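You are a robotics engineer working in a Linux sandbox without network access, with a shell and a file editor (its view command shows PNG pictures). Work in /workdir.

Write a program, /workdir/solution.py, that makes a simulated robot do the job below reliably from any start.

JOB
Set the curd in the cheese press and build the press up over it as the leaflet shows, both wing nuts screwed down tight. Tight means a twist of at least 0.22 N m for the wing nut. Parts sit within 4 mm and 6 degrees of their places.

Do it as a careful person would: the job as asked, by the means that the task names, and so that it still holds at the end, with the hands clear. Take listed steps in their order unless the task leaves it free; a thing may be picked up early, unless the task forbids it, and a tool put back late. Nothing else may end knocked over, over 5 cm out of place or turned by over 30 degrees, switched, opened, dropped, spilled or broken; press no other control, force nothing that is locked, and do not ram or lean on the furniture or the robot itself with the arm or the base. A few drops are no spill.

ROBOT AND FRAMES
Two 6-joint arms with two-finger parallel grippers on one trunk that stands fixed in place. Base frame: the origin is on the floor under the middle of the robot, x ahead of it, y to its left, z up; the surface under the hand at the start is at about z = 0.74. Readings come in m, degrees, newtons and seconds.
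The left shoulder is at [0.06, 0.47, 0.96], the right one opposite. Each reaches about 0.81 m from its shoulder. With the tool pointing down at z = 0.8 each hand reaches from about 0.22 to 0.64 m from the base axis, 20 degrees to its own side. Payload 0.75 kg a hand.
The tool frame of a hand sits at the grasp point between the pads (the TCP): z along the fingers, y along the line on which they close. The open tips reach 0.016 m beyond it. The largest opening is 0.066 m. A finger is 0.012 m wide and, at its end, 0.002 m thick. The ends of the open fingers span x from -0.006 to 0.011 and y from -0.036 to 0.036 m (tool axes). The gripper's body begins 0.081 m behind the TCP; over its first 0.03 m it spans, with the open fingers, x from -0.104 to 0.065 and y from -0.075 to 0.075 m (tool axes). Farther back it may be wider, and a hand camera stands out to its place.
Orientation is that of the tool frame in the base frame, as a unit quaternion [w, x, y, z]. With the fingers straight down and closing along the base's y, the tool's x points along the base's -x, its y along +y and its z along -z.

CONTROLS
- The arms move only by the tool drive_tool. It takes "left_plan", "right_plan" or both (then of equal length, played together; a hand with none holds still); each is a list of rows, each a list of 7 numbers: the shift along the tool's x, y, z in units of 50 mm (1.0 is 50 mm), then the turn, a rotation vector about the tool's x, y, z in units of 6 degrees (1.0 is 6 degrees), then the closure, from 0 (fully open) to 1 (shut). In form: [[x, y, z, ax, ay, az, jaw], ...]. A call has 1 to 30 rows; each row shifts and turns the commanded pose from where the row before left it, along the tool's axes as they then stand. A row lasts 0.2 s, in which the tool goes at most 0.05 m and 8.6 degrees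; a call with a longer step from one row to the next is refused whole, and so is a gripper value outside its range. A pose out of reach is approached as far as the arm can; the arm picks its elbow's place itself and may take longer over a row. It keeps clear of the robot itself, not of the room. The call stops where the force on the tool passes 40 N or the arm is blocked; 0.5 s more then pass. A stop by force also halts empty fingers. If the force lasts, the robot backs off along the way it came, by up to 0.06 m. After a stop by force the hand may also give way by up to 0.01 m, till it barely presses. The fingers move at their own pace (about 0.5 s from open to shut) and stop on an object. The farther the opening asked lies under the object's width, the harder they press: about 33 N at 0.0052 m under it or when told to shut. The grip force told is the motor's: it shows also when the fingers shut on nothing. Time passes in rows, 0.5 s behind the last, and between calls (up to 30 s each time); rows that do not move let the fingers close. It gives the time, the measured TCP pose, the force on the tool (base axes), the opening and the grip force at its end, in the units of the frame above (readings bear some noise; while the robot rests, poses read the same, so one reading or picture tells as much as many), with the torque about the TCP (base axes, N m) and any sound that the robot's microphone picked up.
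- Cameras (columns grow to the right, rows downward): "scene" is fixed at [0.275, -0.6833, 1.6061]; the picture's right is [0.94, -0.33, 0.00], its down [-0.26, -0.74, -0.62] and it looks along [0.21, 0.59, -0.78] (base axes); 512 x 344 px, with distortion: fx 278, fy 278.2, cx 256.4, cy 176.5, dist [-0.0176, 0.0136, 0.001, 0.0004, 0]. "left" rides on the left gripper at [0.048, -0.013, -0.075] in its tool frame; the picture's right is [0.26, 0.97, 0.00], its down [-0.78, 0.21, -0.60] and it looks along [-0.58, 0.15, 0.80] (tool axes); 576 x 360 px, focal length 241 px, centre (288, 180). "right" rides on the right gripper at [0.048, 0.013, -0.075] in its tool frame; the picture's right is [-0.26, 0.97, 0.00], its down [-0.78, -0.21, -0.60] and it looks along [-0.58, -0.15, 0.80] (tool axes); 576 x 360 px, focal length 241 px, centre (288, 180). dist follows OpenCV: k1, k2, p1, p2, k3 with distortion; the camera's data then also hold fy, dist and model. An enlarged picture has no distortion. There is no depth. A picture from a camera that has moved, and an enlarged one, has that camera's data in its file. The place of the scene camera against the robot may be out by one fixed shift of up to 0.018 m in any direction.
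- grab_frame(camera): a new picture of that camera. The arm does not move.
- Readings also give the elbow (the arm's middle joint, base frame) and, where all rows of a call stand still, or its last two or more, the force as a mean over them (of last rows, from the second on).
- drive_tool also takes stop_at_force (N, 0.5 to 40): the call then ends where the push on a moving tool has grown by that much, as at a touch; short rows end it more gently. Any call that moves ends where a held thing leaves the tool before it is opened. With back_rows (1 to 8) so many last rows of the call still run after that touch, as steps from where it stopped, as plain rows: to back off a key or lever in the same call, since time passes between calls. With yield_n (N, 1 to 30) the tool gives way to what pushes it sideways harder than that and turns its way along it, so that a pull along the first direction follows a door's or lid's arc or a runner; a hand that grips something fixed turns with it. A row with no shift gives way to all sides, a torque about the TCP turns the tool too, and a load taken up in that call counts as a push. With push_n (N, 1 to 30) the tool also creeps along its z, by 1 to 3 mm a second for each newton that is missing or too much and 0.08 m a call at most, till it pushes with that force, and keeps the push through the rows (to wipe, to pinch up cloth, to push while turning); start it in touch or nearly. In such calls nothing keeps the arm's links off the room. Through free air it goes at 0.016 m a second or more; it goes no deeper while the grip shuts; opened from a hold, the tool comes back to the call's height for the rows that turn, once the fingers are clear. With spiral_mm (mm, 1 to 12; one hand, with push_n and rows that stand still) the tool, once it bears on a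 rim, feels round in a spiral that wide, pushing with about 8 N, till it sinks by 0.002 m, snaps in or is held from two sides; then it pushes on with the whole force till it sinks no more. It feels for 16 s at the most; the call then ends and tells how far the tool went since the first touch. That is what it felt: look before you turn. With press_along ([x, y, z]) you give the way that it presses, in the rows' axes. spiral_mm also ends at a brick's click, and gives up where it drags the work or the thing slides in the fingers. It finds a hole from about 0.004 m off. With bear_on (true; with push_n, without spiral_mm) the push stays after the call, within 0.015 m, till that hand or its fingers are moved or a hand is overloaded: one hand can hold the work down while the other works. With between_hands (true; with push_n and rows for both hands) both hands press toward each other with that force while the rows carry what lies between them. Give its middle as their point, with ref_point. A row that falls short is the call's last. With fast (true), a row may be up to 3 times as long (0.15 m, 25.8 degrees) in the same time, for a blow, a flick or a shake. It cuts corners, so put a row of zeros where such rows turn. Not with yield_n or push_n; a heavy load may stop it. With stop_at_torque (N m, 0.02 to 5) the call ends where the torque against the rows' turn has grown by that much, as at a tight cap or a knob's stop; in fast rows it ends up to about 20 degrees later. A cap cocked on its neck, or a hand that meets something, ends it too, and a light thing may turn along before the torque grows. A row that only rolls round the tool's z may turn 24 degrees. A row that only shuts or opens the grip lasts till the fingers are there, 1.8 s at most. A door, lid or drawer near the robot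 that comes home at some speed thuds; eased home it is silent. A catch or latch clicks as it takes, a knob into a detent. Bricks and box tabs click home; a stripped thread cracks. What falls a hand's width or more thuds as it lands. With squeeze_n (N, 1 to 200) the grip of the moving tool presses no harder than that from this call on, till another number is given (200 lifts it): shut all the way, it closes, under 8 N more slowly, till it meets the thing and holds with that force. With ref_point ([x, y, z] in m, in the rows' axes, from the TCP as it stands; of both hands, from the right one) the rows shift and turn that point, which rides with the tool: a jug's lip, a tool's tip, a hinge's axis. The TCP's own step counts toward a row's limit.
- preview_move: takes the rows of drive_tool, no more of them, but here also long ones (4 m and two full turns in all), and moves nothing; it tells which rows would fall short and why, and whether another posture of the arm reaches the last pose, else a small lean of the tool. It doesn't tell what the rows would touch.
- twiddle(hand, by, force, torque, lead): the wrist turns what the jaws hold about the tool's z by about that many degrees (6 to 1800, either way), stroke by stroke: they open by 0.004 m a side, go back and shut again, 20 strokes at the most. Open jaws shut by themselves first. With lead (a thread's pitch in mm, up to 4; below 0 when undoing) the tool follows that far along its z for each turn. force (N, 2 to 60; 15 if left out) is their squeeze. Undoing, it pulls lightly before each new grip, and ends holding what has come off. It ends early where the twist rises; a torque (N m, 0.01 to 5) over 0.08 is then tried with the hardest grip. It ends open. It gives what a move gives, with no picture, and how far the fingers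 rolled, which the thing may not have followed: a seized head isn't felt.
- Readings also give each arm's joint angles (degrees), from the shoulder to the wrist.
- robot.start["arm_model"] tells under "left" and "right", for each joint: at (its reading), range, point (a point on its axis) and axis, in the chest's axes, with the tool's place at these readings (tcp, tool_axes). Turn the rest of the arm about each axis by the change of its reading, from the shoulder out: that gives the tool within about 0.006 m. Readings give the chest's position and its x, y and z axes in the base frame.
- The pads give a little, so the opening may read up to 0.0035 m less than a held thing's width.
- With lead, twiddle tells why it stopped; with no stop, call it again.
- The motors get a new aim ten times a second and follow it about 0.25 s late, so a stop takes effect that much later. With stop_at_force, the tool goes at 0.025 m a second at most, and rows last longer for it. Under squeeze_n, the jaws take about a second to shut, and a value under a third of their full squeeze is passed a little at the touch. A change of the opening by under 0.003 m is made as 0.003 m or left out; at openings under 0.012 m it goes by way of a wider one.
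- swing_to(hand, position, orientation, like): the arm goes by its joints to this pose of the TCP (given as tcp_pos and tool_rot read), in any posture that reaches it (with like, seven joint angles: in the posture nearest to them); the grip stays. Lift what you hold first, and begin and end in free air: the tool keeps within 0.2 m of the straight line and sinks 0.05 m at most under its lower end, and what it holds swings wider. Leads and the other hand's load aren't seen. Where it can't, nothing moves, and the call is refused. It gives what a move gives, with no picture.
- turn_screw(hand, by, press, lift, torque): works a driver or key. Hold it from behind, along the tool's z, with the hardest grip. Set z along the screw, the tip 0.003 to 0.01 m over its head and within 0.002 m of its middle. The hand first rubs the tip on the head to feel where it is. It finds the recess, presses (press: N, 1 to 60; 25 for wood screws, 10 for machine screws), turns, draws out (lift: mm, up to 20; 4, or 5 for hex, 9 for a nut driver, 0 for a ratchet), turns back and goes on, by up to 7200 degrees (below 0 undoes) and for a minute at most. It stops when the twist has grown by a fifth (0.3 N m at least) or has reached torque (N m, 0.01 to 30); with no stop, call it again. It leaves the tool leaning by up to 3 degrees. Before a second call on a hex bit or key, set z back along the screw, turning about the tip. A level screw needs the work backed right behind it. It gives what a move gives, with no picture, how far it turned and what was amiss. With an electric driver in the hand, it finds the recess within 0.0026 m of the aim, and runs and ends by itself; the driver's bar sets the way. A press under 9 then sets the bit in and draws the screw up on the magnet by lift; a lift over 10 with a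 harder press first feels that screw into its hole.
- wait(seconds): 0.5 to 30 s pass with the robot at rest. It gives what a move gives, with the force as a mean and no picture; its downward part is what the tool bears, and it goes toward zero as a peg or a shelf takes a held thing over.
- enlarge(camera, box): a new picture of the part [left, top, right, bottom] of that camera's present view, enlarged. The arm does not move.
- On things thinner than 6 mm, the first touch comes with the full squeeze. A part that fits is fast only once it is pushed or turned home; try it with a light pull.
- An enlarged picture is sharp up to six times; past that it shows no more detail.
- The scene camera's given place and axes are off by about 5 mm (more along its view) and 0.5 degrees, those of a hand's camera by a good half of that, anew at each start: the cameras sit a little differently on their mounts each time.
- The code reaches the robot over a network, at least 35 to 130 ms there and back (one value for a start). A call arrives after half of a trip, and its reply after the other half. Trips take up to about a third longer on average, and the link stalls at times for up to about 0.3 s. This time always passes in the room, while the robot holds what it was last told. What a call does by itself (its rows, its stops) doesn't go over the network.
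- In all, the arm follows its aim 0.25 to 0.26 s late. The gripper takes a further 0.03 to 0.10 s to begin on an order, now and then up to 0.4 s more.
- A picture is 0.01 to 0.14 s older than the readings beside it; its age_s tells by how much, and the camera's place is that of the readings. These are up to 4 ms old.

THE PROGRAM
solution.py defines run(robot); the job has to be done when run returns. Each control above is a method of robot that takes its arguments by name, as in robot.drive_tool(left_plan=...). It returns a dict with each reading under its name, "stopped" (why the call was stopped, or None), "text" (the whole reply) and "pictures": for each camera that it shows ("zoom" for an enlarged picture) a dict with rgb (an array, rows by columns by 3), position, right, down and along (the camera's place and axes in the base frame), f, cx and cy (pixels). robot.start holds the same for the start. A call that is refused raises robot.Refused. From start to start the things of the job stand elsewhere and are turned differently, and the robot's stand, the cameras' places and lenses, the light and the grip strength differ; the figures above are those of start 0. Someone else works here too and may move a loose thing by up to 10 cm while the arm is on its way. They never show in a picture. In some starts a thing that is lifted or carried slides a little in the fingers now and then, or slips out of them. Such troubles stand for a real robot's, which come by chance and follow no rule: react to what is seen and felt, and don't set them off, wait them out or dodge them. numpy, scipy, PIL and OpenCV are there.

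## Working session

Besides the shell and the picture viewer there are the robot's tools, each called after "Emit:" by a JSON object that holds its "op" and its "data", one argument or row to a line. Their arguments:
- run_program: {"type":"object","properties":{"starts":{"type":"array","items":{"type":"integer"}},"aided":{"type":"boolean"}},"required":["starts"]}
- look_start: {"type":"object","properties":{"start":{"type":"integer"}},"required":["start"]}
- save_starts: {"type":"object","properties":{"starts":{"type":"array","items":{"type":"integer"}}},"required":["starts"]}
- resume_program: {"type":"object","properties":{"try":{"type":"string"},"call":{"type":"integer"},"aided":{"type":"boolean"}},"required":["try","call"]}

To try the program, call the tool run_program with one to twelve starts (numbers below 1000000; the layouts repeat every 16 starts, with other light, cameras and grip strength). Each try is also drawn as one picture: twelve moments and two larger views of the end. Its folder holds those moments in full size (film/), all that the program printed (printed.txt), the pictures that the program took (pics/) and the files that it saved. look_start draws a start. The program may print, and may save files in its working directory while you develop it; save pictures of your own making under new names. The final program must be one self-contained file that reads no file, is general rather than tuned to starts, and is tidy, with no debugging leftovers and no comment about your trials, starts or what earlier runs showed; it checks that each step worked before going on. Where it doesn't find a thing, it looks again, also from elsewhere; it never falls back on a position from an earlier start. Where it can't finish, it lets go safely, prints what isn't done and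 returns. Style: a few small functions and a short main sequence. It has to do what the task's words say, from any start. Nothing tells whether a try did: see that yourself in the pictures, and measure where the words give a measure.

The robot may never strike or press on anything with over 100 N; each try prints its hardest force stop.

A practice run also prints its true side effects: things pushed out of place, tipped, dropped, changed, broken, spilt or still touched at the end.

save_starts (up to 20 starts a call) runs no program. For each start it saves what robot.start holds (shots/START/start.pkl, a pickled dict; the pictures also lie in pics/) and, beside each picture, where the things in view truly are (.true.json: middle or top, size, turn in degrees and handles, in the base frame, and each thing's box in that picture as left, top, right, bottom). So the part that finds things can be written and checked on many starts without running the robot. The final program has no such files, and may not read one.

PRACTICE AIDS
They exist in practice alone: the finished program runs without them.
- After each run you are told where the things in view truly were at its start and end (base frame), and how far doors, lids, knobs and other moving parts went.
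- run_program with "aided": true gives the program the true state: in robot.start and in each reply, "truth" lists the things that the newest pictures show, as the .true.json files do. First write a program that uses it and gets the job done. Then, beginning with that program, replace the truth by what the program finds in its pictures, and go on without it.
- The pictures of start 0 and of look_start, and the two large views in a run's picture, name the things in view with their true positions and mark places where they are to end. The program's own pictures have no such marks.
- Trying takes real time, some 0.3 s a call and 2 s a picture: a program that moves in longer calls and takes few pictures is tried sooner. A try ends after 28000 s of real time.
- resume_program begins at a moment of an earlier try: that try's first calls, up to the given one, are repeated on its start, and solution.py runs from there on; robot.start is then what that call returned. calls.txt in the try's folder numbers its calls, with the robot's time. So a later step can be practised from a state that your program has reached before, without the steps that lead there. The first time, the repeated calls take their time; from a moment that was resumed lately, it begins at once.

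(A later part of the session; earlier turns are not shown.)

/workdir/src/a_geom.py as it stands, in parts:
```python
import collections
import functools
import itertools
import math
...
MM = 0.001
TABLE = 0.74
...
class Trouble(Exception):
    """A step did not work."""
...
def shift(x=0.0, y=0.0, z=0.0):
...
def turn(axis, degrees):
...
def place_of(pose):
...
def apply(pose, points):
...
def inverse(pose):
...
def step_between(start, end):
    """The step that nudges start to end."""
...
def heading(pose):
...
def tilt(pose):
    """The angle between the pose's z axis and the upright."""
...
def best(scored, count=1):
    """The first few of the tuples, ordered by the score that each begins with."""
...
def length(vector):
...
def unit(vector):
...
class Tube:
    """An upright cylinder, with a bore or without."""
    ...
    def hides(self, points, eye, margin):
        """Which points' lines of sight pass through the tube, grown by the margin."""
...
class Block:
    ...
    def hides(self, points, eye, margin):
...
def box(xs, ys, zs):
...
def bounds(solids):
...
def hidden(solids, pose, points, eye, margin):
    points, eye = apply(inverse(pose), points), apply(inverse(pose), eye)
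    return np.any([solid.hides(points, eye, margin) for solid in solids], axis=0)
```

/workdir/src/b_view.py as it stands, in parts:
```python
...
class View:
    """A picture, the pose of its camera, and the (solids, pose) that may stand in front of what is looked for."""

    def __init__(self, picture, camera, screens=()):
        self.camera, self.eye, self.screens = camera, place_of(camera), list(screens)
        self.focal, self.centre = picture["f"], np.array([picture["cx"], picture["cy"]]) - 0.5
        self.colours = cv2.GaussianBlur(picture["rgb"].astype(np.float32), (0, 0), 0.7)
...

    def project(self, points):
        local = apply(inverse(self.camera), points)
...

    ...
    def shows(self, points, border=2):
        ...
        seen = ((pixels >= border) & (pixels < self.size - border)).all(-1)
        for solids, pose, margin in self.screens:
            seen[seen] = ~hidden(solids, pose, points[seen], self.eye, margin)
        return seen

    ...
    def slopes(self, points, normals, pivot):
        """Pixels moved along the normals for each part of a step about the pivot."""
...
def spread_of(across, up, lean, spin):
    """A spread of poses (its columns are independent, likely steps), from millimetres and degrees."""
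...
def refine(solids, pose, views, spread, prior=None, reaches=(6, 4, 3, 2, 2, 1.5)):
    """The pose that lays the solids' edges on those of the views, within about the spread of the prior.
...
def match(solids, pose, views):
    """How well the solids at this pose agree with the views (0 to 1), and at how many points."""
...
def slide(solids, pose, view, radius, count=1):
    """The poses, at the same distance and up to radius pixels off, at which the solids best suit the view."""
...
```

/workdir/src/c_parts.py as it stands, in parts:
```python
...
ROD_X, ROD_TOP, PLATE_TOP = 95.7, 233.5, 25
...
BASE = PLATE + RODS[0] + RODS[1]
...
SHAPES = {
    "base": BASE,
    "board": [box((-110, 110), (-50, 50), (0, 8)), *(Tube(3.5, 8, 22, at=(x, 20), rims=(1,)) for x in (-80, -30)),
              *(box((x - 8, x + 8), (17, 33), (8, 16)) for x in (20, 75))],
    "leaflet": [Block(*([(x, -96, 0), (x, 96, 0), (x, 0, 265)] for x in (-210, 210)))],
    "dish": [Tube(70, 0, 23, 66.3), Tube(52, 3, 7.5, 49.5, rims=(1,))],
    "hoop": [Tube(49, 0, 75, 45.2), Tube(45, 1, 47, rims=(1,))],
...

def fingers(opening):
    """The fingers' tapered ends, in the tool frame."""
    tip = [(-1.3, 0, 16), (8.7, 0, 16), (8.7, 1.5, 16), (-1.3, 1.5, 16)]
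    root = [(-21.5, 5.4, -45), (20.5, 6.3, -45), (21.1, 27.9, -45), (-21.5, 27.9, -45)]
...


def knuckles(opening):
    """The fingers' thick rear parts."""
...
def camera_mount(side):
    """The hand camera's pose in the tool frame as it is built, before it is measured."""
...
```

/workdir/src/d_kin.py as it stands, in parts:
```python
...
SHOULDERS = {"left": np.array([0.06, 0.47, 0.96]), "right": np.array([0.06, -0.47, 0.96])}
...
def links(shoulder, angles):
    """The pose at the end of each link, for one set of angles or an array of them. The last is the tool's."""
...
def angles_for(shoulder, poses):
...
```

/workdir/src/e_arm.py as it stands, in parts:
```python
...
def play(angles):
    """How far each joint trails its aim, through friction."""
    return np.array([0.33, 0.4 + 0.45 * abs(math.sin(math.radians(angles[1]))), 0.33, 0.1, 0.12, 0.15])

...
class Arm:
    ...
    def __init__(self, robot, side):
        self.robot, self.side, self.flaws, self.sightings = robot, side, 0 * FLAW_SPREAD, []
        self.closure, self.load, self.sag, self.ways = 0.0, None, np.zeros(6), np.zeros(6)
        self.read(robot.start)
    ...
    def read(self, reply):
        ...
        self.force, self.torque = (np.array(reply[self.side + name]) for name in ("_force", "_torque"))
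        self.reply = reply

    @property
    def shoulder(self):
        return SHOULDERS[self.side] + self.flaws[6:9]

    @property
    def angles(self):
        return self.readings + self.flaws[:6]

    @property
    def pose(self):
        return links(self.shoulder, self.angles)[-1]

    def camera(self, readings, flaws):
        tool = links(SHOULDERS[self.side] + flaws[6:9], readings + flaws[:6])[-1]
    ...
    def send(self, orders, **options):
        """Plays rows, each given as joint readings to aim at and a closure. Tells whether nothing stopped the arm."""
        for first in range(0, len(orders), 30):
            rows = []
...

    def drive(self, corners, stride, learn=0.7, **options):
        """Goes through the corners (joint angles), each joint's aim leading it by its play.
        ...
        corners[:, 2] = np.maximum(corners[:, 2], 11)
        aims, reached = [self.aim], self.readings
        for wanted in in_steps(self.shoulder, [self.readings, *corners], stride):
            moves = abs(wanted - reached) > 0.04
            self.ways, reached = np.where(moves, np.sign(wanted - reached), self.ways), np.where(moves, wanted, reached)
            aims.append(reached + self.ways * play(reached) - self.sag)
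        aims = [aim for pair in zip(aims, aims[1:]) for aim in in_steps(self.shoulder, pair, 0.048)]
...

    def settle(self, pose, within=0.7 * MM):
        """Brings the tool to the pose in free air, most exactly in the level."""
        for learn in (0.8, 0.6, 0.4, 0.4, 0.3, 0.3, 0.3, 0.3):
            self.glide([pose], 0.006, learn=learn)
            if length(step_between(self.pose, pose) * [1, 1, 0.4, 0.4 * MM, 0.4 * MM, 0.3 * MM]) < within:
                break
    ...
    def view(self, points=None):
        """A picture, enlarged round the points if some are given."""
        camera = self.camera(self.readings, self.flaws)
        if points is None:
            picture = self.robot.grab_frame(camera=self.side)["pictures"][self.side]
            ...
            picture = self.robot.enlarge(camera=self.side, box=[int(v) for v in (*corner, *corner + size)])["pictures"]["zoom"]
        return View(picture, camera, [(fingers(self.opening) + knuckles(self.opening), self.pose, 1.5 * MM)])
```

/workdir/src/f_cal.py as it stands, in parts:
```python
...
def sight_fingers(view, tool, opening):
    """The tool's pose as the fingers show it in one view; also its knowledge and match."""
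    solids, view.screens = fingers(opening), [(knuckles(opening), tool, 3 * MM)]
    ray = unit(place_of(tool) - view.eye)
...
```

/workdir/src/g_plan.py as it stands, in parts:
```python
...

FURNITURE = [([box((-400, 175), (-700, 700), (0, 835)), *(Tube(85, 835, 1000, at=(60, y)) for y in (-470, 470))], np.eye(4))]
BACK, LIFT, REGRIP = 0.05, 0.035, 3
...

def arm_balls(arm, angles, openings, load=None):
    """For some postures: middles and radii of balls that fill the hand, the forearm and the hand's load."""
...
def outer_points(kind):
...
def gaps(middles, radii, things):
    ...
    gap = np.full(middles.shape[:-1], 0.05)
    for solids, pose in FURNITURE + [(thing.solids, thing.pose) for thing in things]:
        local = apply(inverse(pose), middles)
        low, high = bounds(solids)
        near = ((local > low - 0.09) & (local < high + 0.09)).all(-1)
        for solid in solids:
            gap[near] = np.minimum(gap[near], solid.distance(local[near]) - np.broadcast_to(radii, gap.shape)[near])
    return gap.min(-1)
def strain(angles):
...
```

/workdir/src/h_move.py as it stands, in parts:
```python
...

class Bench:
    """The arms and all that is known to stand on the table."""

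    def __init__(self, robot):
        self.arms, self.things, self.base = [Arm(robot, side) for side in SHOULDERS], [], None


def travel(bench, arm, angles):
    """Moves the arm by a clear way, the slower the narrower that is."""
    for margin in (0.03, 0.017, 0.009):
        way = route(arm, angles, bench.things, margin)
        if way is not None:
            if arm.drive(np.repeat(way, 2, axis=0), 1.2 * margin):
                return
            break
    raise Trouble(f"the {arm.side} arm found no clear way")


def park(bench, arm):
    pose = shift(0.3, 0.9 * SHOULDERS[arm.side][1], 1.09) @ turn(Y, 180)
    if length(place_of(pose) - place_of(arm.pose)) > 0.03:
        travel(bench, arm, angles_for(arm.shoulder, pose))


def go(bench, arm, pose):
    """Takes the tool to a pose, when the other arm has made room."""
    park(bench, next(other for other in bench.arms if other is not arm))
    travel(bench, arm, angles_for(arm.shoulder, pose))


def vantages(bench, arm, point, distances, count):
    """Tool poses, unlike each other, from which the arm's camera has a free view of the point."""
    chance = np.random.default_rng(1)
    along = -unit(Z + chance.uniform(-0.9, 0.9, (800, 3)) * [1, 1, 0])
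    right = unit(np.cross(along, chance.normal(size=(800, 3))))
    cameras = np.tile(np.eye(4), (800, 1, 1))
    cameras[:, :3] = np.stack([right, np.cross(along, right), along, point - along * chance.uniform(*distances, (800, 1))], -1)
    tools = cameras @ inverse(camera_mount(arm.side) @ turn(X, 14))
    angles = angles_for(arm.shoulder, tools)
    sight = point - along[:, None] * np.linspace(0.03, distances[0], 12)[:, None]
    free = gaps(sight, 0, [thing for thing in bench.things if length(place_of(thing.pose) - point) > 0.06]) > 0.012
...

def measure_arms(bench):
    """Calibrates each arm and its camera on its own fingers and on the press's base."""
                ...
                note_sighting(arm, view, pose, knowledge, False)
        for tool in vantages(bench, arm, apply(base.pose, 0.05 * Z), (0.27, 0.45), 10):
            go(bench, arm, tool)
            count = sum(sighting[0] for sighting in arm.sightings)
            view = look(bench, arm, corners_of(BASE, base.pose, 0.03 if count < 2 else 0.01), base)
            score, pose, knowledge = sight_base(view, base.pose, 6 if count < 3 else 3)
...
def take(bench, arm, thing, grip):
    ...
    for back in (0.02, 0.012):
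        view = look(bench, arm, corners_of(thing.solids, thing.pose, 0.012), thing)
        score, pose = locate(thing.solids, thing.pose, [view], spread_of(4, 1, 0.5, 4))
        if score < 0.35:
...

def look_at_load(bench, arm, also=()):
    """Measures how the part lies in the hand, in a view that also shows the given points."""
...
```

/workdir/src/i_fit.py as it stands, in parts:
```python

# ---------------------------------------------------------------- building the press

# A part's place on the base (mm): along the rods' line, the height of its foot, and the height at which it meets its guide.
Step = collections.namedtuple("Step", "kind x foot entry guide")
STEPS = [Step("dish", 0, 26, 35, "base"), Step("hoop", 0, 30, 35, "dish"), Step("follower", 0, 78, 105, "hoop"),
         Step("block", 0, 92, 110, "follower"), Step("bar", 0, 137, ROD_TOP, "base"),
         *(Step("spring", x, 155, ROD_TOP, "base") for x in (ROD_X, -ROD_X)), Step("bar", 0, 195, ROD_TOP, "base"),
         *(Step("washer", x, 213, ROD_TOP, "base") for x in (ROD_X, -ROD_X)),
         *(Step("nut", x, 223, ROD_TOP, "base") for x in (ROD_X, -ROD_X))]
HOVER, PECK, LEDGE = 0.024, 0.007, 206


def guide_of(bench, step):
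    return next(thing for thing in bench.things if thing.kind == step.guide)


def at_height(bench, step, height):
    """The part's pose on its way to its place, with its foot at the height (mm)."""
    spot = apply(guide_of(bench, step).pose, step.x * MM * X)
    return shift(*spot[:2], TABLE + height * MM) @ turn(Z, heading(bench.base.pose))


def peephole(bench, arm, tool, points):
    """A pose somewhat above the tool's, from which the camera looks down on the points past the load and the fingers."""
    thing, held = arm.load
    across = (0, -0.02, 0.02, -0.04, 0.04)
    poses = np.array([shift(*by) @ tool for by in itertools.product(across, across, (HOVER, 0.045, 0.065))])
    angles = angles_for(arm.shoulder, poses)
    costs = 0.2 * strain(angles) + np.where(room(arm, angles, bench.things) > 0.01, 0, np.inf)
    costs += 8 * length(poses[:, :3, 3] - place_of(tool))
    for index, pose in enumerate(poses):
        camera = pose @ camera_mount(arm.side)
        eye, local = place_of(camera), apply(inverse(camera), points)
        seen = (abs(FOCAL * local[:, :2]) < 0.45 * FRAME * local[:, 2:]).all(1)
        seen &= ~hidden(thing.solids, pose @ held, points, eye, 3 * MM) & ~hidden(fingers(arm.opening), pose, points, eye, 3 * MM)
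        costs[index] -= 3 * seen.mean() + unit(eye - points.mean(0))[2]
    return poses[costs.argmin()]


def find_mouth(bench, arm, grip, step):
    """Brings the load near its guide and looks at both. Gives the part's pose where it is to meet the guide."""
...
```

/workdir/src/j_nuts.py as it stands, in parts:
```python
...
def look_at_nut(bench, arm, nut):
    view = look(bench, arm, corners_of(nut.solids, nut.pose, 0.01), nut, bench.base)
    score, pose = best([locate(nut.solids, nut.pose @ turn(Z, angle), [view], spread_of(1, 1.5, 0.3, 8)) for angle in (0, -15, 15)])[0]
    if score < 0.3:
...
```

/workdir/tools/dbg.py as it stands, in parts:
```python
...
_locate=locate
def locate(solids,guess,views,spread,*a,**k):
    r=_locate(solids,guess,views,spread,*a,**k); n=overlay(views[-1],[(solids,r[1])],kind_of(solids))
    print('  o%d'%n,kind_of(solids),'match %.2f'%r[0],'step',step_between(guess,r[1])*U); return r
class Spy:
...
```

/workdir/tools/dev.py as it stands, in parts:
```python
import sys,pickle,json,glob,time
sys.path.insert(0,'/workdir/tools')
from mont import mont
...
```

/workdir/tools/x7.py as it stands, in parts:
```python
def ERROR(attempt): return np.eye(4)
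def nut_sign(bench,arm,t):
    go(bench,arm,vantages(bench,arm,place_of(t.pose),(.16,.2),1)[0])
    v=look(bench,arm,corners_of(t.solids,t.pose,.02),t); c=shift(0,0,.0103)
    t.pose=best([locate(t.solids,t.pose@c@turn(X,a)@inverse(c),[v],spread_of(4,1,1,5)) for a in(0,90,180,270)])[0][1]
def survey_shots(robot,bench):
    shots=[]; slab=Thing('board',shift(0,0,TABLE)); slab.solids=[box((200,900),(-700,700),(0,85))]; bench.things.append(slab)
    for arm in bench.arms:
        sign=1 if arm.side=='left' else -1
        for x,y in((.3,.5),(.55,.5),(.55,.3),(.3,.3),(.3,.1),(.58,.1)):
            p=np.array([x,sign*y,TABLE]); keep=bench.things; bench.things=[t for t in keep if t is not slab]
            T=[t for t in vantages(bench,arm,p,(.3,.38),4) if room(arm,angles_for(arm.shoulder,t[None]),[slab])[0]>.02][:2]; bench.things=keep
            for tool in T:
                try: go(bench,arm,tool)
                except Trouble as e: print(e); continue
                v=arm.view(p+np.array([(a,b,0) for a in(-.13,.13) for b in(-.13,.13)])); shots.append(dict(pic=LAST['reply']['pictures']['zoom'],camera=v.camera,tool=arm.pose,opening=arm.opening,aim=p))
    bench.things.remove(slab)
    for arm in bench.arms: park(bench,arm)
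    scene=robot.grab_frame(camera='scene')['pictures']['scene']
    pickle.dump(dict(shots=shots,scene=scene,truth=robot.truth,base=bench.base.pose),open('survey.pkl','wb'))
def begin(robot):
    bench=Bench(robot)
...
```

```bash
cd /workdir; python3 - <<'E'
import pickle,numpy as np
np.set_printoptions(precision=2,suppress=True,linewidth=260)
L=pickle.load(open('/workdir/runs/025_start3/log.pkl','rb')); q0=L[0]['q']; print(L[0]['raw'],L[0]['aim']-q0)
for j in(0,1,2,4):
    S=[e for e in L if e['tag']=='j%d'%j]
    print('j',j,'aim',np.array([e['aim'][j]-q0[j] for e in S])); print('    q  ',np.array([e['q'][j]-q0[j] for e in S])); print('   others sd',np.std([e['q'] for e in S],axis=0))
for e in L:
    if e['tag'][0] in'rf': print(e['tag'],e['q']-q0,e['aim']-e['q'])
E
```

```text
[[0.3786, -0.1177, 1.0546], [0.131, -0.005, 0.991, -0.007], [53.1, 16.9, 0.0, 69.7, -12.5, 84.9, 52.6], [-7.0, -8.8, -5.1], [-0.01, 0.08, 0.09]] [-0.16 -0.07 -0.31  0.2  -0.2  -0.15]
j 0 aim [-0.04  0.08  0.2   0.32  0.44  0.56  0.68  0.8   0.92  1.04  1.16  1.28  1.4   1.52  1.4   1.28  1.16  1.04  0.92  0.8   0.68  0.56  0.44  0.32  0.2   0.08 -0.04 -0.16 -0.28 -0.4  -0.52 -0.64 -0.76 -0.88 -0.76 -0.64 -0.52 -0.4  -0.28 -0.16]
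    q   [ 0.05 -0.01 -0.01  0.05  0.21  0.36  0.37  0.55  0.78  0.81  1.02  1.14  1.32  1.36  1.36  1.37  1.37  1.4   1.37  1.31  1.29  1.15  0.99  0.84  0.84  0.77  0.43  0.26  0.15 -0.01 -0.11 -0.19 -0.25 -0.45 -0.49 -0.49 -0.49 -0.49 -0.48 -0.48]
   others sd [0.67 0.07 0.13 0.04 0.15 0.1 ]
j 1 aim [ 0.05  0.17  0.29  0.41  0.53  0.65  0.77  0.89  1.01  1.13  1.25  1.37  1.49  1.61  1.49  1.37  1.25  1.13  1.01  0.89  0.77  0.65  0.53  0.41  0.29  0.17  0.05 -0.07 -0.19 -0.31 -0.43 -0.55 -0.67 -0.79 -0.67 -0.55 -0.43 -0.31 -0.19 -0.07]
    q   [0.13 0.12 0.12 0.1  0.28 0.26 0.23 0.64 1.07 1.23 1.16 1.17 1.12 1.36 1.33 1.33 1.34 1.37 1.35 1.36 1.41 1.24 1.28 1.31 1.32 1.31 1.23 1.25 0.76 0.74 0.65 0.11 0.12 0.1  0.1  0.1  0.04 0.09 0.07 0.04]
   others sd [0.06 0.55 0.17 0.07 0.24 0.05]
j 2 aim [-0.19 -0.07  0.05  0.17  0.29  0.41  0.53  0.65  0.77  0.89  1.01  1.13  1.25  1.37  1.25  1.13  1.01  0.89  0.77  0.65  0.53  0.41  0.29  0.17  0.05 -0.07 -0.19 -0.31 -0.43 -0.55 -0.67 -0.79 -0.91 -1.03 -0.91 -0.79 -0.67 -0.55 -0.43 -0.31]
    q   [-0.06 -0.25 -0.23 -0.15  0.11  0.15  0.12  0.2   0.46  0.55  1.    0.94  1.04  1.24  1.1   1.09  1.19  0.95  0.81  0.7   0.74  0.65  0.61  0.4   0.33  0.18  0.02 -0.31 -0.32 -0.55 -0.5  -0.46 -0.54 -0.9  -0.97 -0.94 -0.99 -0.89 -0.46 -0.52]
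   others sd [0.03 0.05 0.67 0.1  0.26 0.07]
j 4 aim [-0.08  0.04  0.16  0.28  0.4   0.52  0.64  0.76  0.88  1.    1.12  1.24  1.36  1.48  1.36  1.24  1.12  1.    0.88  0.76  0.64  0.52  0.4   0.28  0.16  0.04 -0.08 -0.2  -0.32 -0.44 -0.56 -0.68 -0.8  -0.92 -0.8  -0.68 -0.56 -0.44 -0.32 -0.2 ]
    q   [ 0.09  0.07  0.03  0.13  0.11  0.13  0.54  0.43  0.77  0.87  0.87  1.29  1.31  1.29  1.37  1.4   1.42  1.62  1.5   1.54  1.42  1.    0.97  0.48  0.49  0.52  0.39  0.39 -0.29 -0.3  -0.02  0.01  0.03 -0.7  -0.68 -0.19 -0.2  -0.32 -0.51  0.07]
   others sd [0.03 0.04 0.14 0.1  0.67 0.1 ]
rest [ 0.01  0.2  -0.62 -0.03  0.08 -0.17] [-0.17 -0.27  0.31  0.22 -0.28  0.02]
rest [ 0.01  0.2  -0.62 -0.03  0.08 -0.17] [-0.17 -0.27  0.31  0.22 -0.28  0.02]
rest [ 0.02  0.18 -0.6  -0.03  0.08 -0.15] [-0.18 -0.25  0.29  0.23 -0.27  0.01]
rest [ 0.02  0.18 -0.62 -0.03  0.1  -0.16] [-0.18 -0.26  0.31  0.23 -0.29  0.01]
rest [ 0.02  0.18 -0.62 -0.03  0.1  -0.16] [-0.18 -0.26  0.31  0.23 -0.29  0.01]
rest [ 0.02  0.18 -0.62 -0.03  0.1  -0.16] [-0.18 -0.26  0.31  0.23 -0.29  0.01]
flip1 [ 0.79  1.89  0.3  -0.16  1.12 -0.13] [ 0.25  0.44  0.59  0.35 -0.12 -0.02]
flip1 [ 0.14  1.23 -0.44 -0.14  0.55 -0.18] [-0.3  -1.3   0.13  0.33 -0.75  0.03]
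flip1 [ 0.74  1.96  0.28 -0.09  0.98 -0.04] [ 0.29  0.37  0.61  0.28  0.03 -0.11]
flip1 [ 0.08  1.09  0.27 -0.09 -0.08  0.13] [-0.25 -1.16 -0.58  0.28 -0.12 -0.27]
flip1 [ 0.49  1.53  1.32 -0.17  0.28 -0.03] [ 0.55  0.8  -0.43  0.37  0.72 -0.12]
flip1 [ 0.3   1.1   0.35 -0.22  0.01 -0.11] [-0.46 -1.17 -0.66  0.42 -0.2  -0.04]
flip1 [ 0.95  2.29  0.35 -0.25  0.82  0.23] [ 0.09  0.04  0.54  0.44  0.18 -0.38]
flip1 [ 0.4   0.91  0.48 -0.08 -0.5   0.15] [-0.56 -0.99 -0.79  0.28  0.3  -0.3 ]
flip6 [ 1.01  2.31  0.55 -0.34  1.09  0.06] [ 0.02  0.02  0.34  0.53 -0.09 -0.21]
flip6 [ 0.39  0.94  0.37 -0.03 -0.1   0.08] [-0.55 -1.01 -0.68  0.23 -0.09 -0.23]
flip6 [ 0.97  2.05  0.47 -0.25  0.95  0.23] [ 0.07  0.28  0.42  0.44  0.06 -0.37]
flip6 [ 0.25  1.1   0.07 -0.1   0.13  0.25] [-0.41 -1.17 -0.38  0.3  -0.33 -0.4 ]
flip6 [ 0.97  2.12  0.15 -0.15  1.24  0.05] [ 0.07  0.21  0.74  0.34 -0.24 -0.2 ]
flip6 [ 0.6   1.14 -0.08 -0.27  0.28 -0.01] [-0.76 -1.21 -0.23  0.46 -0.47 -0.14]
flip6 [ 0.73  2.05  0.49 -0.23  0.88  0.  ] [ 0.3   0.28  0.4   0.42  0.13 -0.15]
flip6 [ 0.36  1.07  0.03 -0.16  0.27 -0.12] [-0.52 -1.14 -0.34  0.35 -0.47 -0.02]
```

```bash
cd /workdir
cd tools; python3 lay.py
```

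```text
1 wing nut [0.381, -0.299, 0.756] 90 [0.748, 0.765]
2 wing nut [0.366, -0.396, 0.747] 123 [0.735, 0.76]
5 wing nut [0.512, -0.189, 0.756] 90 [0.748, 0.765]
8 wing nut [0.482, -0.274, 0.756] 90 [0.748, 0.765]
9 wing nut [0.383, -0.396, 0.756] 90 [0.748, 0.765]
13 coil spring [0.445, -0.331, 0.757] 62 [0.737, 0.776]
15 wing nut [0.476, -0.315, 0.756] 90 [0.748, 0.765]
```

View /workdir/pics/m.png

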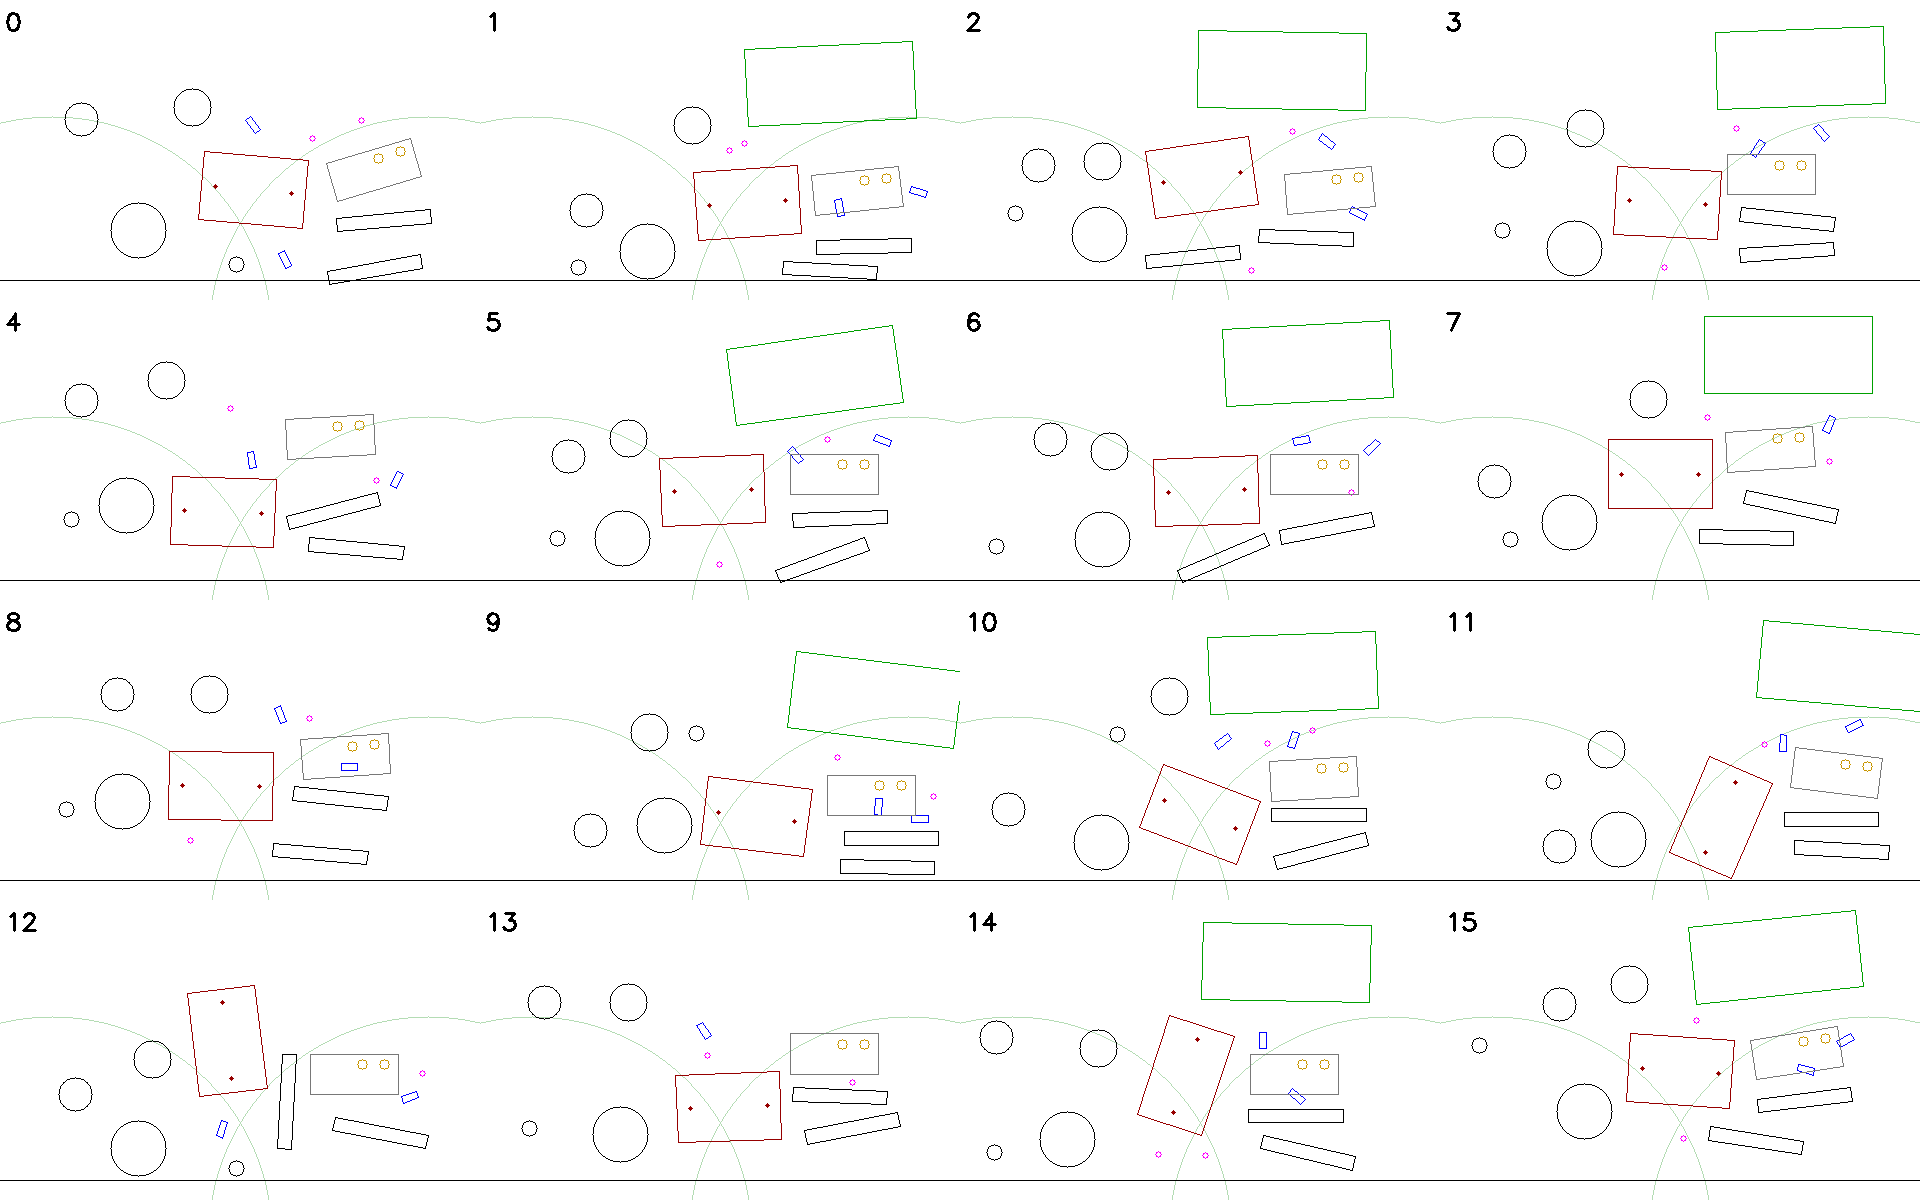

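```bash
cd /workdir; git init -q 2>/dev/null; cp -r src src_old24; cat > /tmp/e.py <<'E'
import sys; sys.path.insert(0,'/workdir/tools')
from ed import *
edit('src/a_geom.py',('import collections\n','import collections\nimport copy\n'))
# --- views: screens are things
edit('src/b_view.py',
('''and the (solids, pose) that may stand in front''','''and the things that may stand in front'''),
('''        self.camera, self.eye, self.screens = camera, place_of(camera), list(screens)
''','''        self.camera, self.screens = camera, list(screens)
'''),
('''    def project(self, points):''','''    @property
    def eye(self):
        return place_of(self.camera)

    def of(self, thing):
        """The same view, with this thing no longer a screen."""
        view = copy.copy(self)
        view.screens = [screen for screen in self.screens if screen is not thing]
        return view

    def project(self, points):'''),
('''        for solids, pose, margin in self.screens:
            seen[seen] = ~hidden(solids, pose, points[seen], self.eye, margin)
        return seen''','''        seen[seen] = ~screened(self.screens, points[seen], self.eye, 2 * MM)
        return seen'''))
edit('src/a_geom.py',('''    return np.any([solid.hides(points, eye, margin) for solid in solids], axis=0)
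''','''    return np.any([solid.hides(points, eye, margin) for solid in solids], axis=0)


def screened(things, points, eyes, margin):
    """Which points are hidden by the things, from one eye or from one for each point."""
    covered, rays = np.zeros(len(points), bool), unit(points - eyes)
    for thing in things:
        low, high = bounds(thing.solids)
        near = length(np.cross(apply(thing.pose, (low + high) / 2) - points, rays)) < length(high - low) / 2 + margin
        if near.any():
            covered[near] |= hidden(thing.solids, thing.pose, points[near], np.broadcast_to(eyes, points.shape)[near], margin)
    return covered
'''))
edit('src/c_parts.py',
('''Tube(52, 3, 7.5, 49.5, rims=(1,))],''','''Tube(52, 3, 7.5, 49.5, rims=(1,)), Tube(67, 0.5, 3.5, rims=())],'''),
('''

def fingers(opening):''','''PALM = [box((-25, 25), (-75, 75), (-100, -81)), box((-104, -30), (-23, 23), (-138, -95)), box((30, 68), (-28, 28), (-95, -65)),
        Tube(42, -200, -100)]


class Thing:
    """A part, or something that is only in the way."""

    def __init__(self, kind, pose, solids=None):
        self.kind, self.pose, self.solids, self.fitted = kind, pose, solids or SHAPES[kind], False


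def fingers(opening):'''))
between('src/g_plan.py','FURNITURE =','def arm_balls','''STAND = Thing("stand", np.eye(4), [box((-400, 175), (-700, 700), (0, 835)), *(Tube(85, 835, 1000, at=(60, y)) for y in (-470, 470))])
BACK, LIFT, REGRIP = 0.05, 0.035, 3


''')
edit('src/g_plan.py',('''    for solids, pose in FURNITURE + [(thing.solids, thing.pose) for thing in things]:
        local = apply(inverse(pose), middles)
        low, high = bounds(solids)
        near = ((local > low - 0.09) & (local < high + 0.09)).all(-1)
        for solid in solids:
''','''    for thing in [STAND, *things]:
        local = apply(inverse(thing.pose), middles)
        low, high = bounds(thing.solids)
        near = ((local > low - 0.09) & (local < high + 0.09)).all(-1)
        for solid in thing.solids if near.any() else ():
'''))
edit('src/f_cal.py',('[(knuckles(opening), tool, 3 * MM)]','[Thing("hand", tool, knuckles(opening))]'))
edit('src/e_arm.py',
('''self.closure, self.load, self.sag, self.ways = 0.0, None, np.zeros(6), np.zeros(6)''','''self.closure, self.load, self.sag, self.camera_fix = 0.0, None, np.zeros(6), np.eye(4)'''),
('''        self.reply = reply
''','''        self.reply = reply
        if self.load:
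            self.load[0].pose = self.pose @ self.load[1]
'''),
('''    def camera(self, readings''','''    def body(self):
        poses = links(self.shoulder, self.angles)
        return [Thing("hand", poses[5], PALM + fingers(self.opening) + knuckles(self.opening)),
                *(Thing("limb", pose, [Tube(45, -300, 0)]) for pose in poses[1:3])]

    def camera(self, readings'''),
('''        for first in range(0, len(orders), 30):''','''        self.camera_fix = np.eye(4)
        for first in range(0, len(orders), 30):'''),
('learn=0.7, **options','learn=0.6, **options'),
('''        aims, reached = [self.aim], self.readings
''','''        aims, reached, ways = [self.aim], self.readings, np.zeros(6)
'''),
('''abs(wanted - reached) > 0.04
            self.ways, reached = np.where(moves, np.sign(wanted - reached), self.ways), np.where(moves, wanted, reached)
            aims.append(reached + self.ways * play(reached) - self.sag)''','''abs(wanted - reached) > 0.06
            ways, reached = np.where(moves, np.sign(wanted - reached), ways), np.where(moves, wanted, reached)
            aims.append(reached + ways * play(reached) - self.sag)'''),
('''[0.33, 0.4 + 0.45 * abs(math.sin(math.radians(angles[1]))), 0.33, 0.1, 0.12, 0.15]''','''[0.3, 0.45 + 0.4 * abs(math.sin(math.radians(angles[1]))), 0.38, 0.08, 0.15, 0.15]'''),
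('within=0.7 * MM','within=1.2 * MM'),
('(0.8, 0.6, 0.4, 0.4, 0.3, 0.3, 0.3, 0.3)','(0.5, 0.4, 0.3, 0.25, 0.2, 0.2)'),
('[1, 1, 0.4, 0.4 * MM, 0.4 * MM, 0.3 * MM]','[1, 1, 0.3, 0.4 * MM, 0.4 * MM, 0.4 * MM]'),
('''        camera = self.camera(self.readings, self.flaws)
''','''        camera = self.camera_fix @ self.camera(self.readings, self.flaws)
'''),
('''[(fingers(self.opening) + knuckles(self.opening), self.pose, 1.5 * MM)]''','''[Thing("hand", self.pose, fingers(self.opening) + knuckles(self.opening))]'''))
between('src/h_move.py','class Bench','def measure_arms','''class Bench:
    """The arms and all that is known to stand on the table."""

    def __init__(self, robot):
        self.arms, self.things, self.base = [Arm(robot, side) for side in SHOULDERS], [], None

    def other(self, arm):
        return self.arms[1 - self.arms.index(arm)]

    def around(self, arm):
        return self.things + self.other(arm).body()

    def move_press(self, pose):
        """Notes a new pose of the base, and so of all that is fitted to it."""
        motion = shift(*place_of(pose)[:2], TABLE) @ turn(Z, heading(pose)) @ inverse(self.base.pose)
        for thing in self.things:
            if thing.fitted or thing is self.base:
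                thing.pose = motion @ thing.pose


def travel(bench, arm, angles):
    """Moves the arm by a clear way, the slower the narrower that is."""
    for margin in (0.03, 0.017, 0.009):
        way = route(arm, angles, bench.around(arm), margin)
        if way is not None:
            if arm.drive(np.repeat(way, 2, axis=0), 1.2 * margin):
                return
            break
    raise Trouble(f"the {arm.side} arm found no clear way")


def park(bench, arm):
    pose = shift(0.3, 0.9 * SHOULDERS[arm.side][1], 1.09) @ turn(Y, 180)
    if length(place_of(pose) - place_of(arm.pose)) > 0.03:
        travel(bench, arm, angles_for(arm.shoulder, pose))


def go(bench, arm, pose):
    """Takes the tool to a pose, when the other arm, unless it is busy, has made room."""
    if not bench.other(arm).load:
        park(bench, bench.other(arm))
    travel(bench, arm, angles_for(arm.shoulder, pose))


def vantages(arm, points, things, distances, slopes, count):
    """Tool poses, unlike each other, from which the camera sees most of the points past the things.
    It looks down on them from within the given distances and slopes (degrees)."""
    chance, tries = np.random.default_rng(1), 4000
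    slope, compass = np.radians(chance.uniform((slopes[0], 0), (slopes[1], 360), (tries, 2))).T
    along = -np.c_[np.cos(slope) * np.cos(compass), np.cos(slope) * np.sin(compass), np.sin(slope)]
    right, away = unit(np.cross(along, chance.normal(size=(tries, 3)))), chance.uniform(*distances, tries)
    cameras = np.tile(np.eye(4), (tries, 1, 1))
    cameras[:, :3] = np.stack([right, np.cross(along, right), along, points.mean(0) - along * away[:, None]], -1)
    tools = cameras @ inverse(camera_mount(arm.side) @ turn(X, 14))
    angles = angles_for(arm.shoulder, tools)
    costs, chosen = strain(angles) + 2 * away, []
    fit = np.flatnonzero(np.isfinite(costs))
    if len(fit):
        covered = screened(things, np.tile(points, (len(fit), 1)), np.repeat(cameras[fit, :3, 3], len(points), 0), MM)
        costs[fit] += np.where(room(arm, angles[fit], things) > 0.03, 6 * covered.reshape(len(fit), -1).mean(1), np.inf)
    while len(chosen) < count and np.isfinite(costs.min()):
        chosen.append(costs.argmin())
        costs += np.exp(-length((angles - angles[chosen[-1]]) / 120) ** 2) + 4 * np.exp(-2 * length(along - along[chosen[-1]]) ** 2)
    return tools[chosen]


def corners_of(solids, pose, margin=0.0):
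    low, high = bounds(solids)
    return apply(pose, list(itertools.product(*zip(low - margin, high + margin))))


def points_on(thing):
    points = outer_points(thing.kind)
    return apply(thing.pose, points[np.linspace(0, len(points) - 1, min(len(points), 30)).astype(int)])


def look(bench, arm, points):
    """An enlarged view of the points."""
    view = arm.view(points)
    view.screens += bench.around(arm)
    return view


def locate(thing, guess, views, spread):
    """The match and the pose of a thing that lies within about the spread of the guess."""
    solids, views = thing.solids, [view.of(thing) for view in views]
    radius = 2 * length(spread[:3]).max() * views[-1].focal / length(place_of(guess) - views[-1].eye)
    starts = [pose for _, pose in slide(solids, guess, views[-1], max(radius, 6), 3)] + [guess]
    fits = [refine(solids, pose, views, spread, guess, (12, 8, 6, 4, 3, 2, 2))[0] for pose in starts]
    return best([(match(solids, pose, views)[0], pose) for pose in fits])[0]


def about_middle(thing, motion):
    """The part's pose after a motion in its own axes, about its middle."""
    middle = shift(*np.mean(bounds(thing.solids), axis=0))
    return thing.pose @ middle @ motion @ inverse(middle)


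def examine(bench, thing):
    """Measures a loose part from two sides, close up. Gives its match."""
    near, views = 0.15 + 0.5 * length(np.subtract(*bounds(thing.solids))), []
    others = [other for other in bench.things if other is not thing]
    for arm in sorted(bench.arms, key=lambda arm: length(arm.shoulder - place_of(thing.pose))):
        for tool in vantages(arm, points_on(thing), others, (near, near + 0.15), (40, 85), 2 - len(views)):
            go(bench, arm, tool)
            views.append(look(bench, arm, corners_of(thing.solids, thing.pose, 0.015)))
    rolls = (-20, 0, 20) if thing.kind == "nut" else (0,)
    fits = [locate(thing, about_middle(thing, turn(Z, roll)), views, spread_of(4, 2, 5, 6)) for roll in rolls if views]
    score, thing.pose = best([(0, thing.pose), *fits])[0]
    return score


''')
edit('src/h_move.py',
('vantages(bench, arm, apply(base.pose, 0.05 * Z), (0.27, 0.45), 10)','vantages(arm, points_on(base), bench.things, (0.27, 0.45), (35, 85), 10)'),
('0.03 if count < 2 else 0.01), base)','0.03 if count < 2 else 0.01)).of(base)'),
('''thing.pose, 0.012), thing)
        score, pose = locate(thing.solids, thing.pose''','''thing.pose, 0.012))
        score, pose = locate(thing, thing.pose'''))
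between('src/h_move.py','def look_at_load',None,'''def look_at_load(bench, arm, viewer):
    """Measures how the part has slid or swung between the fingers."""
    thing, axes = arm.load[0], arm.pose[:3, :3]
    view = look(bench, viewer, corners_of(thing.solids, thing.pose, 0.008))
    shifts, spins = axes * [1.5, 0.5, 1.5] * MM, axes * [1, 5, 1]
    swings = np.cross(np.radians(spins.T), place_of(thing.pose) - apply(arm.pose, 0.012 * Z)).T
    _, thing.pose = locate(thing, thing.pose, [view], np.block([[shifts, swings], [0 * spins, spins]]))
    arm.load = thing, inverse(arm.pose) @ thing.pose
''')
open('/workdir/src/i_fit.py','w').write('''

# ---------------------------------------------------------------- building the press

# A part's place on the base (mm): along the rods' line, the height of its foot, how much higher it may be let go,
# and the height at which it meets its guide. The rods thicken at the ledge, where parts may catch.
Step = collections.namedtuple("Step", "kind x foot slack entry guide")
STEPS = [Step("dish", 0, 26, 2, 35, "base"), Step("hoop", 0, 30, 2, 35, "dish"), Step("follower", 0, 78, 4, 105, "hoop"),
         Step("block", 0, 92, 4, 110, "hoop"), Step("bar", 0, 137, 6, ROD_TOP, "base"),
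         *(Step("spring", x, 155, 7, ROD_TOP, "base") for x in (ROD_X, -ROD_X)), Step("bar", 0, 195, 5, ROD_TOP, "base"),
         *(Step("washer", x, 213, 6, ROD_TOP, "base") for x in (ROD_X, -ROD_X)),
         *(Step("nut", x, 223, 4, ROD_TOP, "base") for x in (ROD_X, -ROD_X))]
HOVER, PECK, LEDGE = 20, 7, 206


def guide_of(bench, step):
    return next(thing for thing in bench.things if thing.kind == step.guide)


def at_height(bench, step, height):
    """The part's pose on its way to its place, with its foot at the height (mm)."""
    spot = apply(guide_of(bench, step).pose, step.x * MM * X)
    return shift(*spot[:2], TABLE + height * MM) @ turn(Z, heading(bench.base.pose))


def excess(thing, pose):
    """How far (mm) each corner of the part lies above where it would at the pose."""
    return (corners_of(thing.solids, thing.pose) - corners_of(thing.solids, pose))[:, 2] / MM


def watch(bench, arm, step):
    """The free arm measures the press, and the load against its guide, from two sides. It stays to look on."""
    thing, guide, watcher = arm.load[0], guide_of(bench, step), bench.other(arm)
    drop = shift(0, 0, min(place_of(at_height(bench, step, step.foot) - thing.pose)[2], 0))
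    things = [other for other in bench.around(watcher) if other is not thing]
    things += [Thing(limb.kind, drop @ limb.pose, limb.solids[:len(PALM)]) for limb in arm.body()]
    points, wide, close = np.r_[points_on(thing), points_on(thing) - 0.025 * Z], [], []
    for tool in vantages(watcher, points, things, (0.2, 0.5), (10, 35), 2)[::-1]:
        go(bench, watcher, tool)
        wide.append(look(bench, watcher, corners_of(BASE, bench.base.pose, 0.005)))
        close.append(look(bench, watcher, np.r_[points + 0.012, points - 0.012]))
    score, pose = locate(bench.base, bench.base.pose, wide, spread_of(3, 0.5, 0.01, 1.5)) if wide else (0, None)
    if score < 0.3:
        raise Trouble("the base is not where it was")
    bench.move_press(pose)
    for view in close:
        _, seen = locate(guide, guide.pose, [view], spread_of(1, 1, 0.01, 0.01))
        watcher.camera_fix = shift(*place_of(guide.pose - seen))
        view.camera = watcher.camera_fix @ view.camera
    score, thing.pose = locate(thing, thing.pose, close, spread_of(2, 2, 2, 1))
    if score < 0.25:
        raise Trouble(f"the {thing.kind} is not to be seen in the hand")
    arm.load = thing, inverse(arm.pose) @ thing.pose


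def seat(bench, arm, grip, step):
    """Works the load down its guide, pecking where it catches, as far as the hand has room."""
    def pose_at(height):
        return at_height(bench, step, height) @ alike

    def tool_at(height):
        return shift(*stray) @ pose_at(height) @ inverse(arm.load[1])

    (thing, held), stray, chance = arm.load, (0, 0), np.random.default_rng(2)
    mouth, others = at_height(bench, step, step.entry), [other for other in bench.things if other is not thing]
    alike = inverse(mouth) @ tool_for(bench, arm, thing, mouth, 0, HOVER * MM, grip._replace(pose=inverse(held))) @ held
    go(bench, arm, tool_at(step.entry + HOVER))
    look_at_load(bench, arm, arm)
    arm.settle(tool_at(step.entry + 10), 2 * MM)
    height = step.entry + 4
    for peck in range(24):
        if peck % 4 == 0:
            watch(bench, arm, step)
        stray = chance.normal(0, min(0.1 * peck, 1) * MM, 2)
        if height > step.entry:
            arm.settle(tool_at(height))
        while True:
            target = max(height - PECK, step.foot - 3)
            if height < min(step.entry, LEDGE) - 3 and not np.isfinite(tool_costs(arm, tool_at(target)[None], grip.opening, 0, 0, others)[0]):
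                print('  no room'); return pose_at(step.foot)
            arm.glide([tool_at(target)], 0.003, learn=0)
            look_at_load(bench, arm, bench.other(arm))
            lags = excess(thing, pose_at(target))
            height = target + lags.mean(); print('  sink %.1f' % height, 'lag %.1f' % lags.max(), step_between(pose_at(height), thing.pose) * U, arm.force, 'call', CALLS[0])
            if height < step.foot + step.slack:
                return pose_at(step.foot)
            if lags.max() > PECK - 2:
                break
        height = target + lags.max() + 4
        arm.glide([tool_at(height)], 0.003, learn=0)
    raise Trouble(f"the {thing.kind} did not go in")


def set_down(bench, arm, grip, pose):
    """Puts the load on the table."""
    thing, held = arm.load
    pose = tool_for(bench, arm, thing, pose, 0, LIFT, grip._replace(pose=inverse(held))) @ held
    go(bench, arm, shift(0, 0, LIFT) @ pose @ inverse(held))
    look_at_load(bench, arm, arm)
    arm.settle(shift(0, 0, 6 * MM) @ pose @ inverse(arm.load[1]), 1.5 * MM)
    arm.glide([pose @ inverse(arm.load[1])], 0.003, learn=0); print('  set', step_between(pose, arm.pose @ arm.load[1]) * U, arm.force)
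    let_go(arm, grip.opening, LIFT)
    thing.pose = pose


def fit_part(bench, step):
    thing = next(thing for thing in bench.things if thing.kind == step.kind and not thing.fitted)
    release = max(step.foot, min(step.entry, LEDGE) - PECK)
    goal = at_height(bench, step, release)
    while True:
        if examine(bench, thing) < 0.35:
            raise Trouble(f"the {thing.kind} is not where it was")
        print('  examined', place_of(thing.pose) * 1e3, thing.pose[2, :3])
        arm, grip, pose = next_move(bench.arms, thing, goal, (step.entry - release + HOVER) * MM, bench.things)
        print(step.kind, arm.side, 'lean', round(180 - tilt(grip.pose)), (place_of(grip.pose) * 1e3).round(), 'final' if pose is goal else 'via', 'call', CALLS[0])
        take(bench, arm, thing, grip); print('  opening', arm.opening)
        if pose is goal:
            break
        set_down(bench, arm, grip, pose)
    checkpoint(bench, 'held', grip=tuple(grip), step=STEPS.index(step))
    finish(bench, arm, grip, step)


def finish(bench, arm, grip, step):
    thing = arm.load[0]
    home = seat(bench, arm, grip, step)
    let_go(arm, grip.opening, (step.entry + HOVER - step.foot - excess(thing, home).mean()) * MM)
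    points = np.r_[corners_of(thing.solids, thing.pose, 0.008), corners_of(thing.solids, home, 0.008)]
    views = [look(bench, viewer, points) for viewer in (arm, bench.other(arm))]
    score, thing.pose = best([locate(thing, guess, views, spread_of(1.5, 2, 2, 3)) for guess in (home, thing.pose)])[0]
    print('  check %.2f' % score, step_between(home, thing.pose) * U, excess(thing, home).mean())
    if score < 0.25 or excess(thing, home).mean() > step.slack or length(place_of(thing.pose - home)[:2]) > 3.5 * MM:
        raise Trouble(f"the {thing.kind} does not sit in its place")
    thing.fitted = True
''')
edit('src/j_nuts.py',('''nut.pose, 0.01), nut, bench.base)
    score, pose = best([locate(nut.solids, nut.pose''','''nut.pose, 0.01)).of(bench.base)
    score, pose = best([locate(nut, nut.pose'''))
edit('tools/dbg.py',('''def locate(solids,guess,views,spread,*a,**k):
    r=_locate(solids,guess,views,spread,*a,**k); n=overlay(views[-1],[(solids,r[1])],kind_of(solids))
    print('  o%d'%n,kind_of(solids),'match %.2f'%r[0],'step',step_between(guess,r[1])*U); return r''','''def locate(thing,guess,views,spread,*a,**k):
    r=_locate(thing,guess,views,spread,*a,**k)
    for v in views[-2:]: n=overlay(v.of(thing),[(thing.solids,r[1])],thing.kind)
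    print('  o%d'%n,thing.kind,'match %.2f'%r[0],'step',step_between(guess,r[1])*U); return r'''))
between('tools/x7.py','def nut_sign','def survey_shots','''def nut_sign(bench,arm,t):
    go(bench,arm,vantages(arm,points_on(t),[o for o in bench.things if o is not t],(.16,.25),(50,85),1)[0])
    v=look(bench,arm,corners_of(t.solids,t.pose,.02)); c=shift(0,0,.0103)
    t.pose=best([locate(t,t.pose@c@turn(X,a)@inverse(c),[v],spread_of(4,1,1,5)) for a in(0,90,180,270)])[0][1]
''')
between('tools/x7.py','def survey_shots','def begin','''def survey_shots(robot,bench):
    shots=[]; slab=Thing('slab',shift(0,0,TABLE),[box((200,900),(-700,700),(0,85))]); bench.things.append(slab)
    for arm in bench.arms:
        sign=1 if arm.side=='left' else -1
        for x,y in((.3,.5),(.55,.5),(.55,.3),(.3,.3),(.3,.1),(.58,.1)):
            p=np.array([x,sign*y,TABLE]); P=p+np.array([(a,b,0) for a in(-.13,0,.13) for b in(-.13,0,.13)])
            for tool in vantages(arm,P+.09*Z,[t for t in bench.things if t.kind in('slab','base','leaflet')],(.25,.33),(55,90),2):
                try: go(bench,arm,shift(0,0,0)@tool)
                except Trouble as e: print(e); continue
                v=arm.view(P); shots.append(dict(pic=LAST['reply']['pictures']['zoom'],camera=v.camera,tool=arm.pose,opening=arm.opening,aim=p))
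    bench.things.remove(slab)
    for arm in bench.arms: park(bench,arm)
    scene=robot.grab_frame(camera='scene')['pictures']['scene']
    pickle.dump(dict(shots=shots,scene=scene,truth=robot.truth,base=bench.base.pose),open('survey.pkl','wb'))
''')
edit('tools/x7.py',("    survey_shots(robot,bench)\n","    if SURVEY: survey_shots(robot,bench)\n"),("def ERROR(attempt): return np.eye(4)","SURVEY=False"))
E
python3 /tmp/e.py; rm -rf .git; cat tools/dev.py
```

```text
import sys,pickle,json,glob,time
sys.path.insert(0,'/workdir/tools')
from mont import mont
import os
def load(*names):
    g=sys._getframe(1).f_globals
    for f in sorted(glob.glob('/workdir/src/*.py')):
        if not names or os.path.basename(f)[0] in names: exec(compile(open(f).read(),f,'exec'),g)
    g['np'].set_printoptions(precision=4,suppress=True,linewidth=200)
import numpy as np, cv2
def campose(pic):
    T=np.eye(4); M=np.array([pic['right'],pic['down'],pic['along']]).T; U,_,V=np.linalg.svd(M); T[:3,:3]=U@V; T[:3,3]=pic['position']; return T
def draw(view,items,scale=1,crop=None):
    im=np.clip(view.colours,0,255).astype(np.uint8).copy()
    if scale!=1: im=cv2.resize(im,None,fx=scale,fy=scale,interpolation=cv2.INTER_CUBIC)
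    for k,(solids,pose) in enumerate(items):
        _,px,_=view.outline(solids,pose,4/scale)
        for u in (px+0.5)*scale-0.5:
            x,y=int(round(u[0])),int(round(u[1]))
            if 0<=y<im.shape[0] and 0<=x<im.shape[1]: im[y,x]=[(0,255,0),(0,255,255),(255,0,255),(255,255,0)][k%4]
    return im
```

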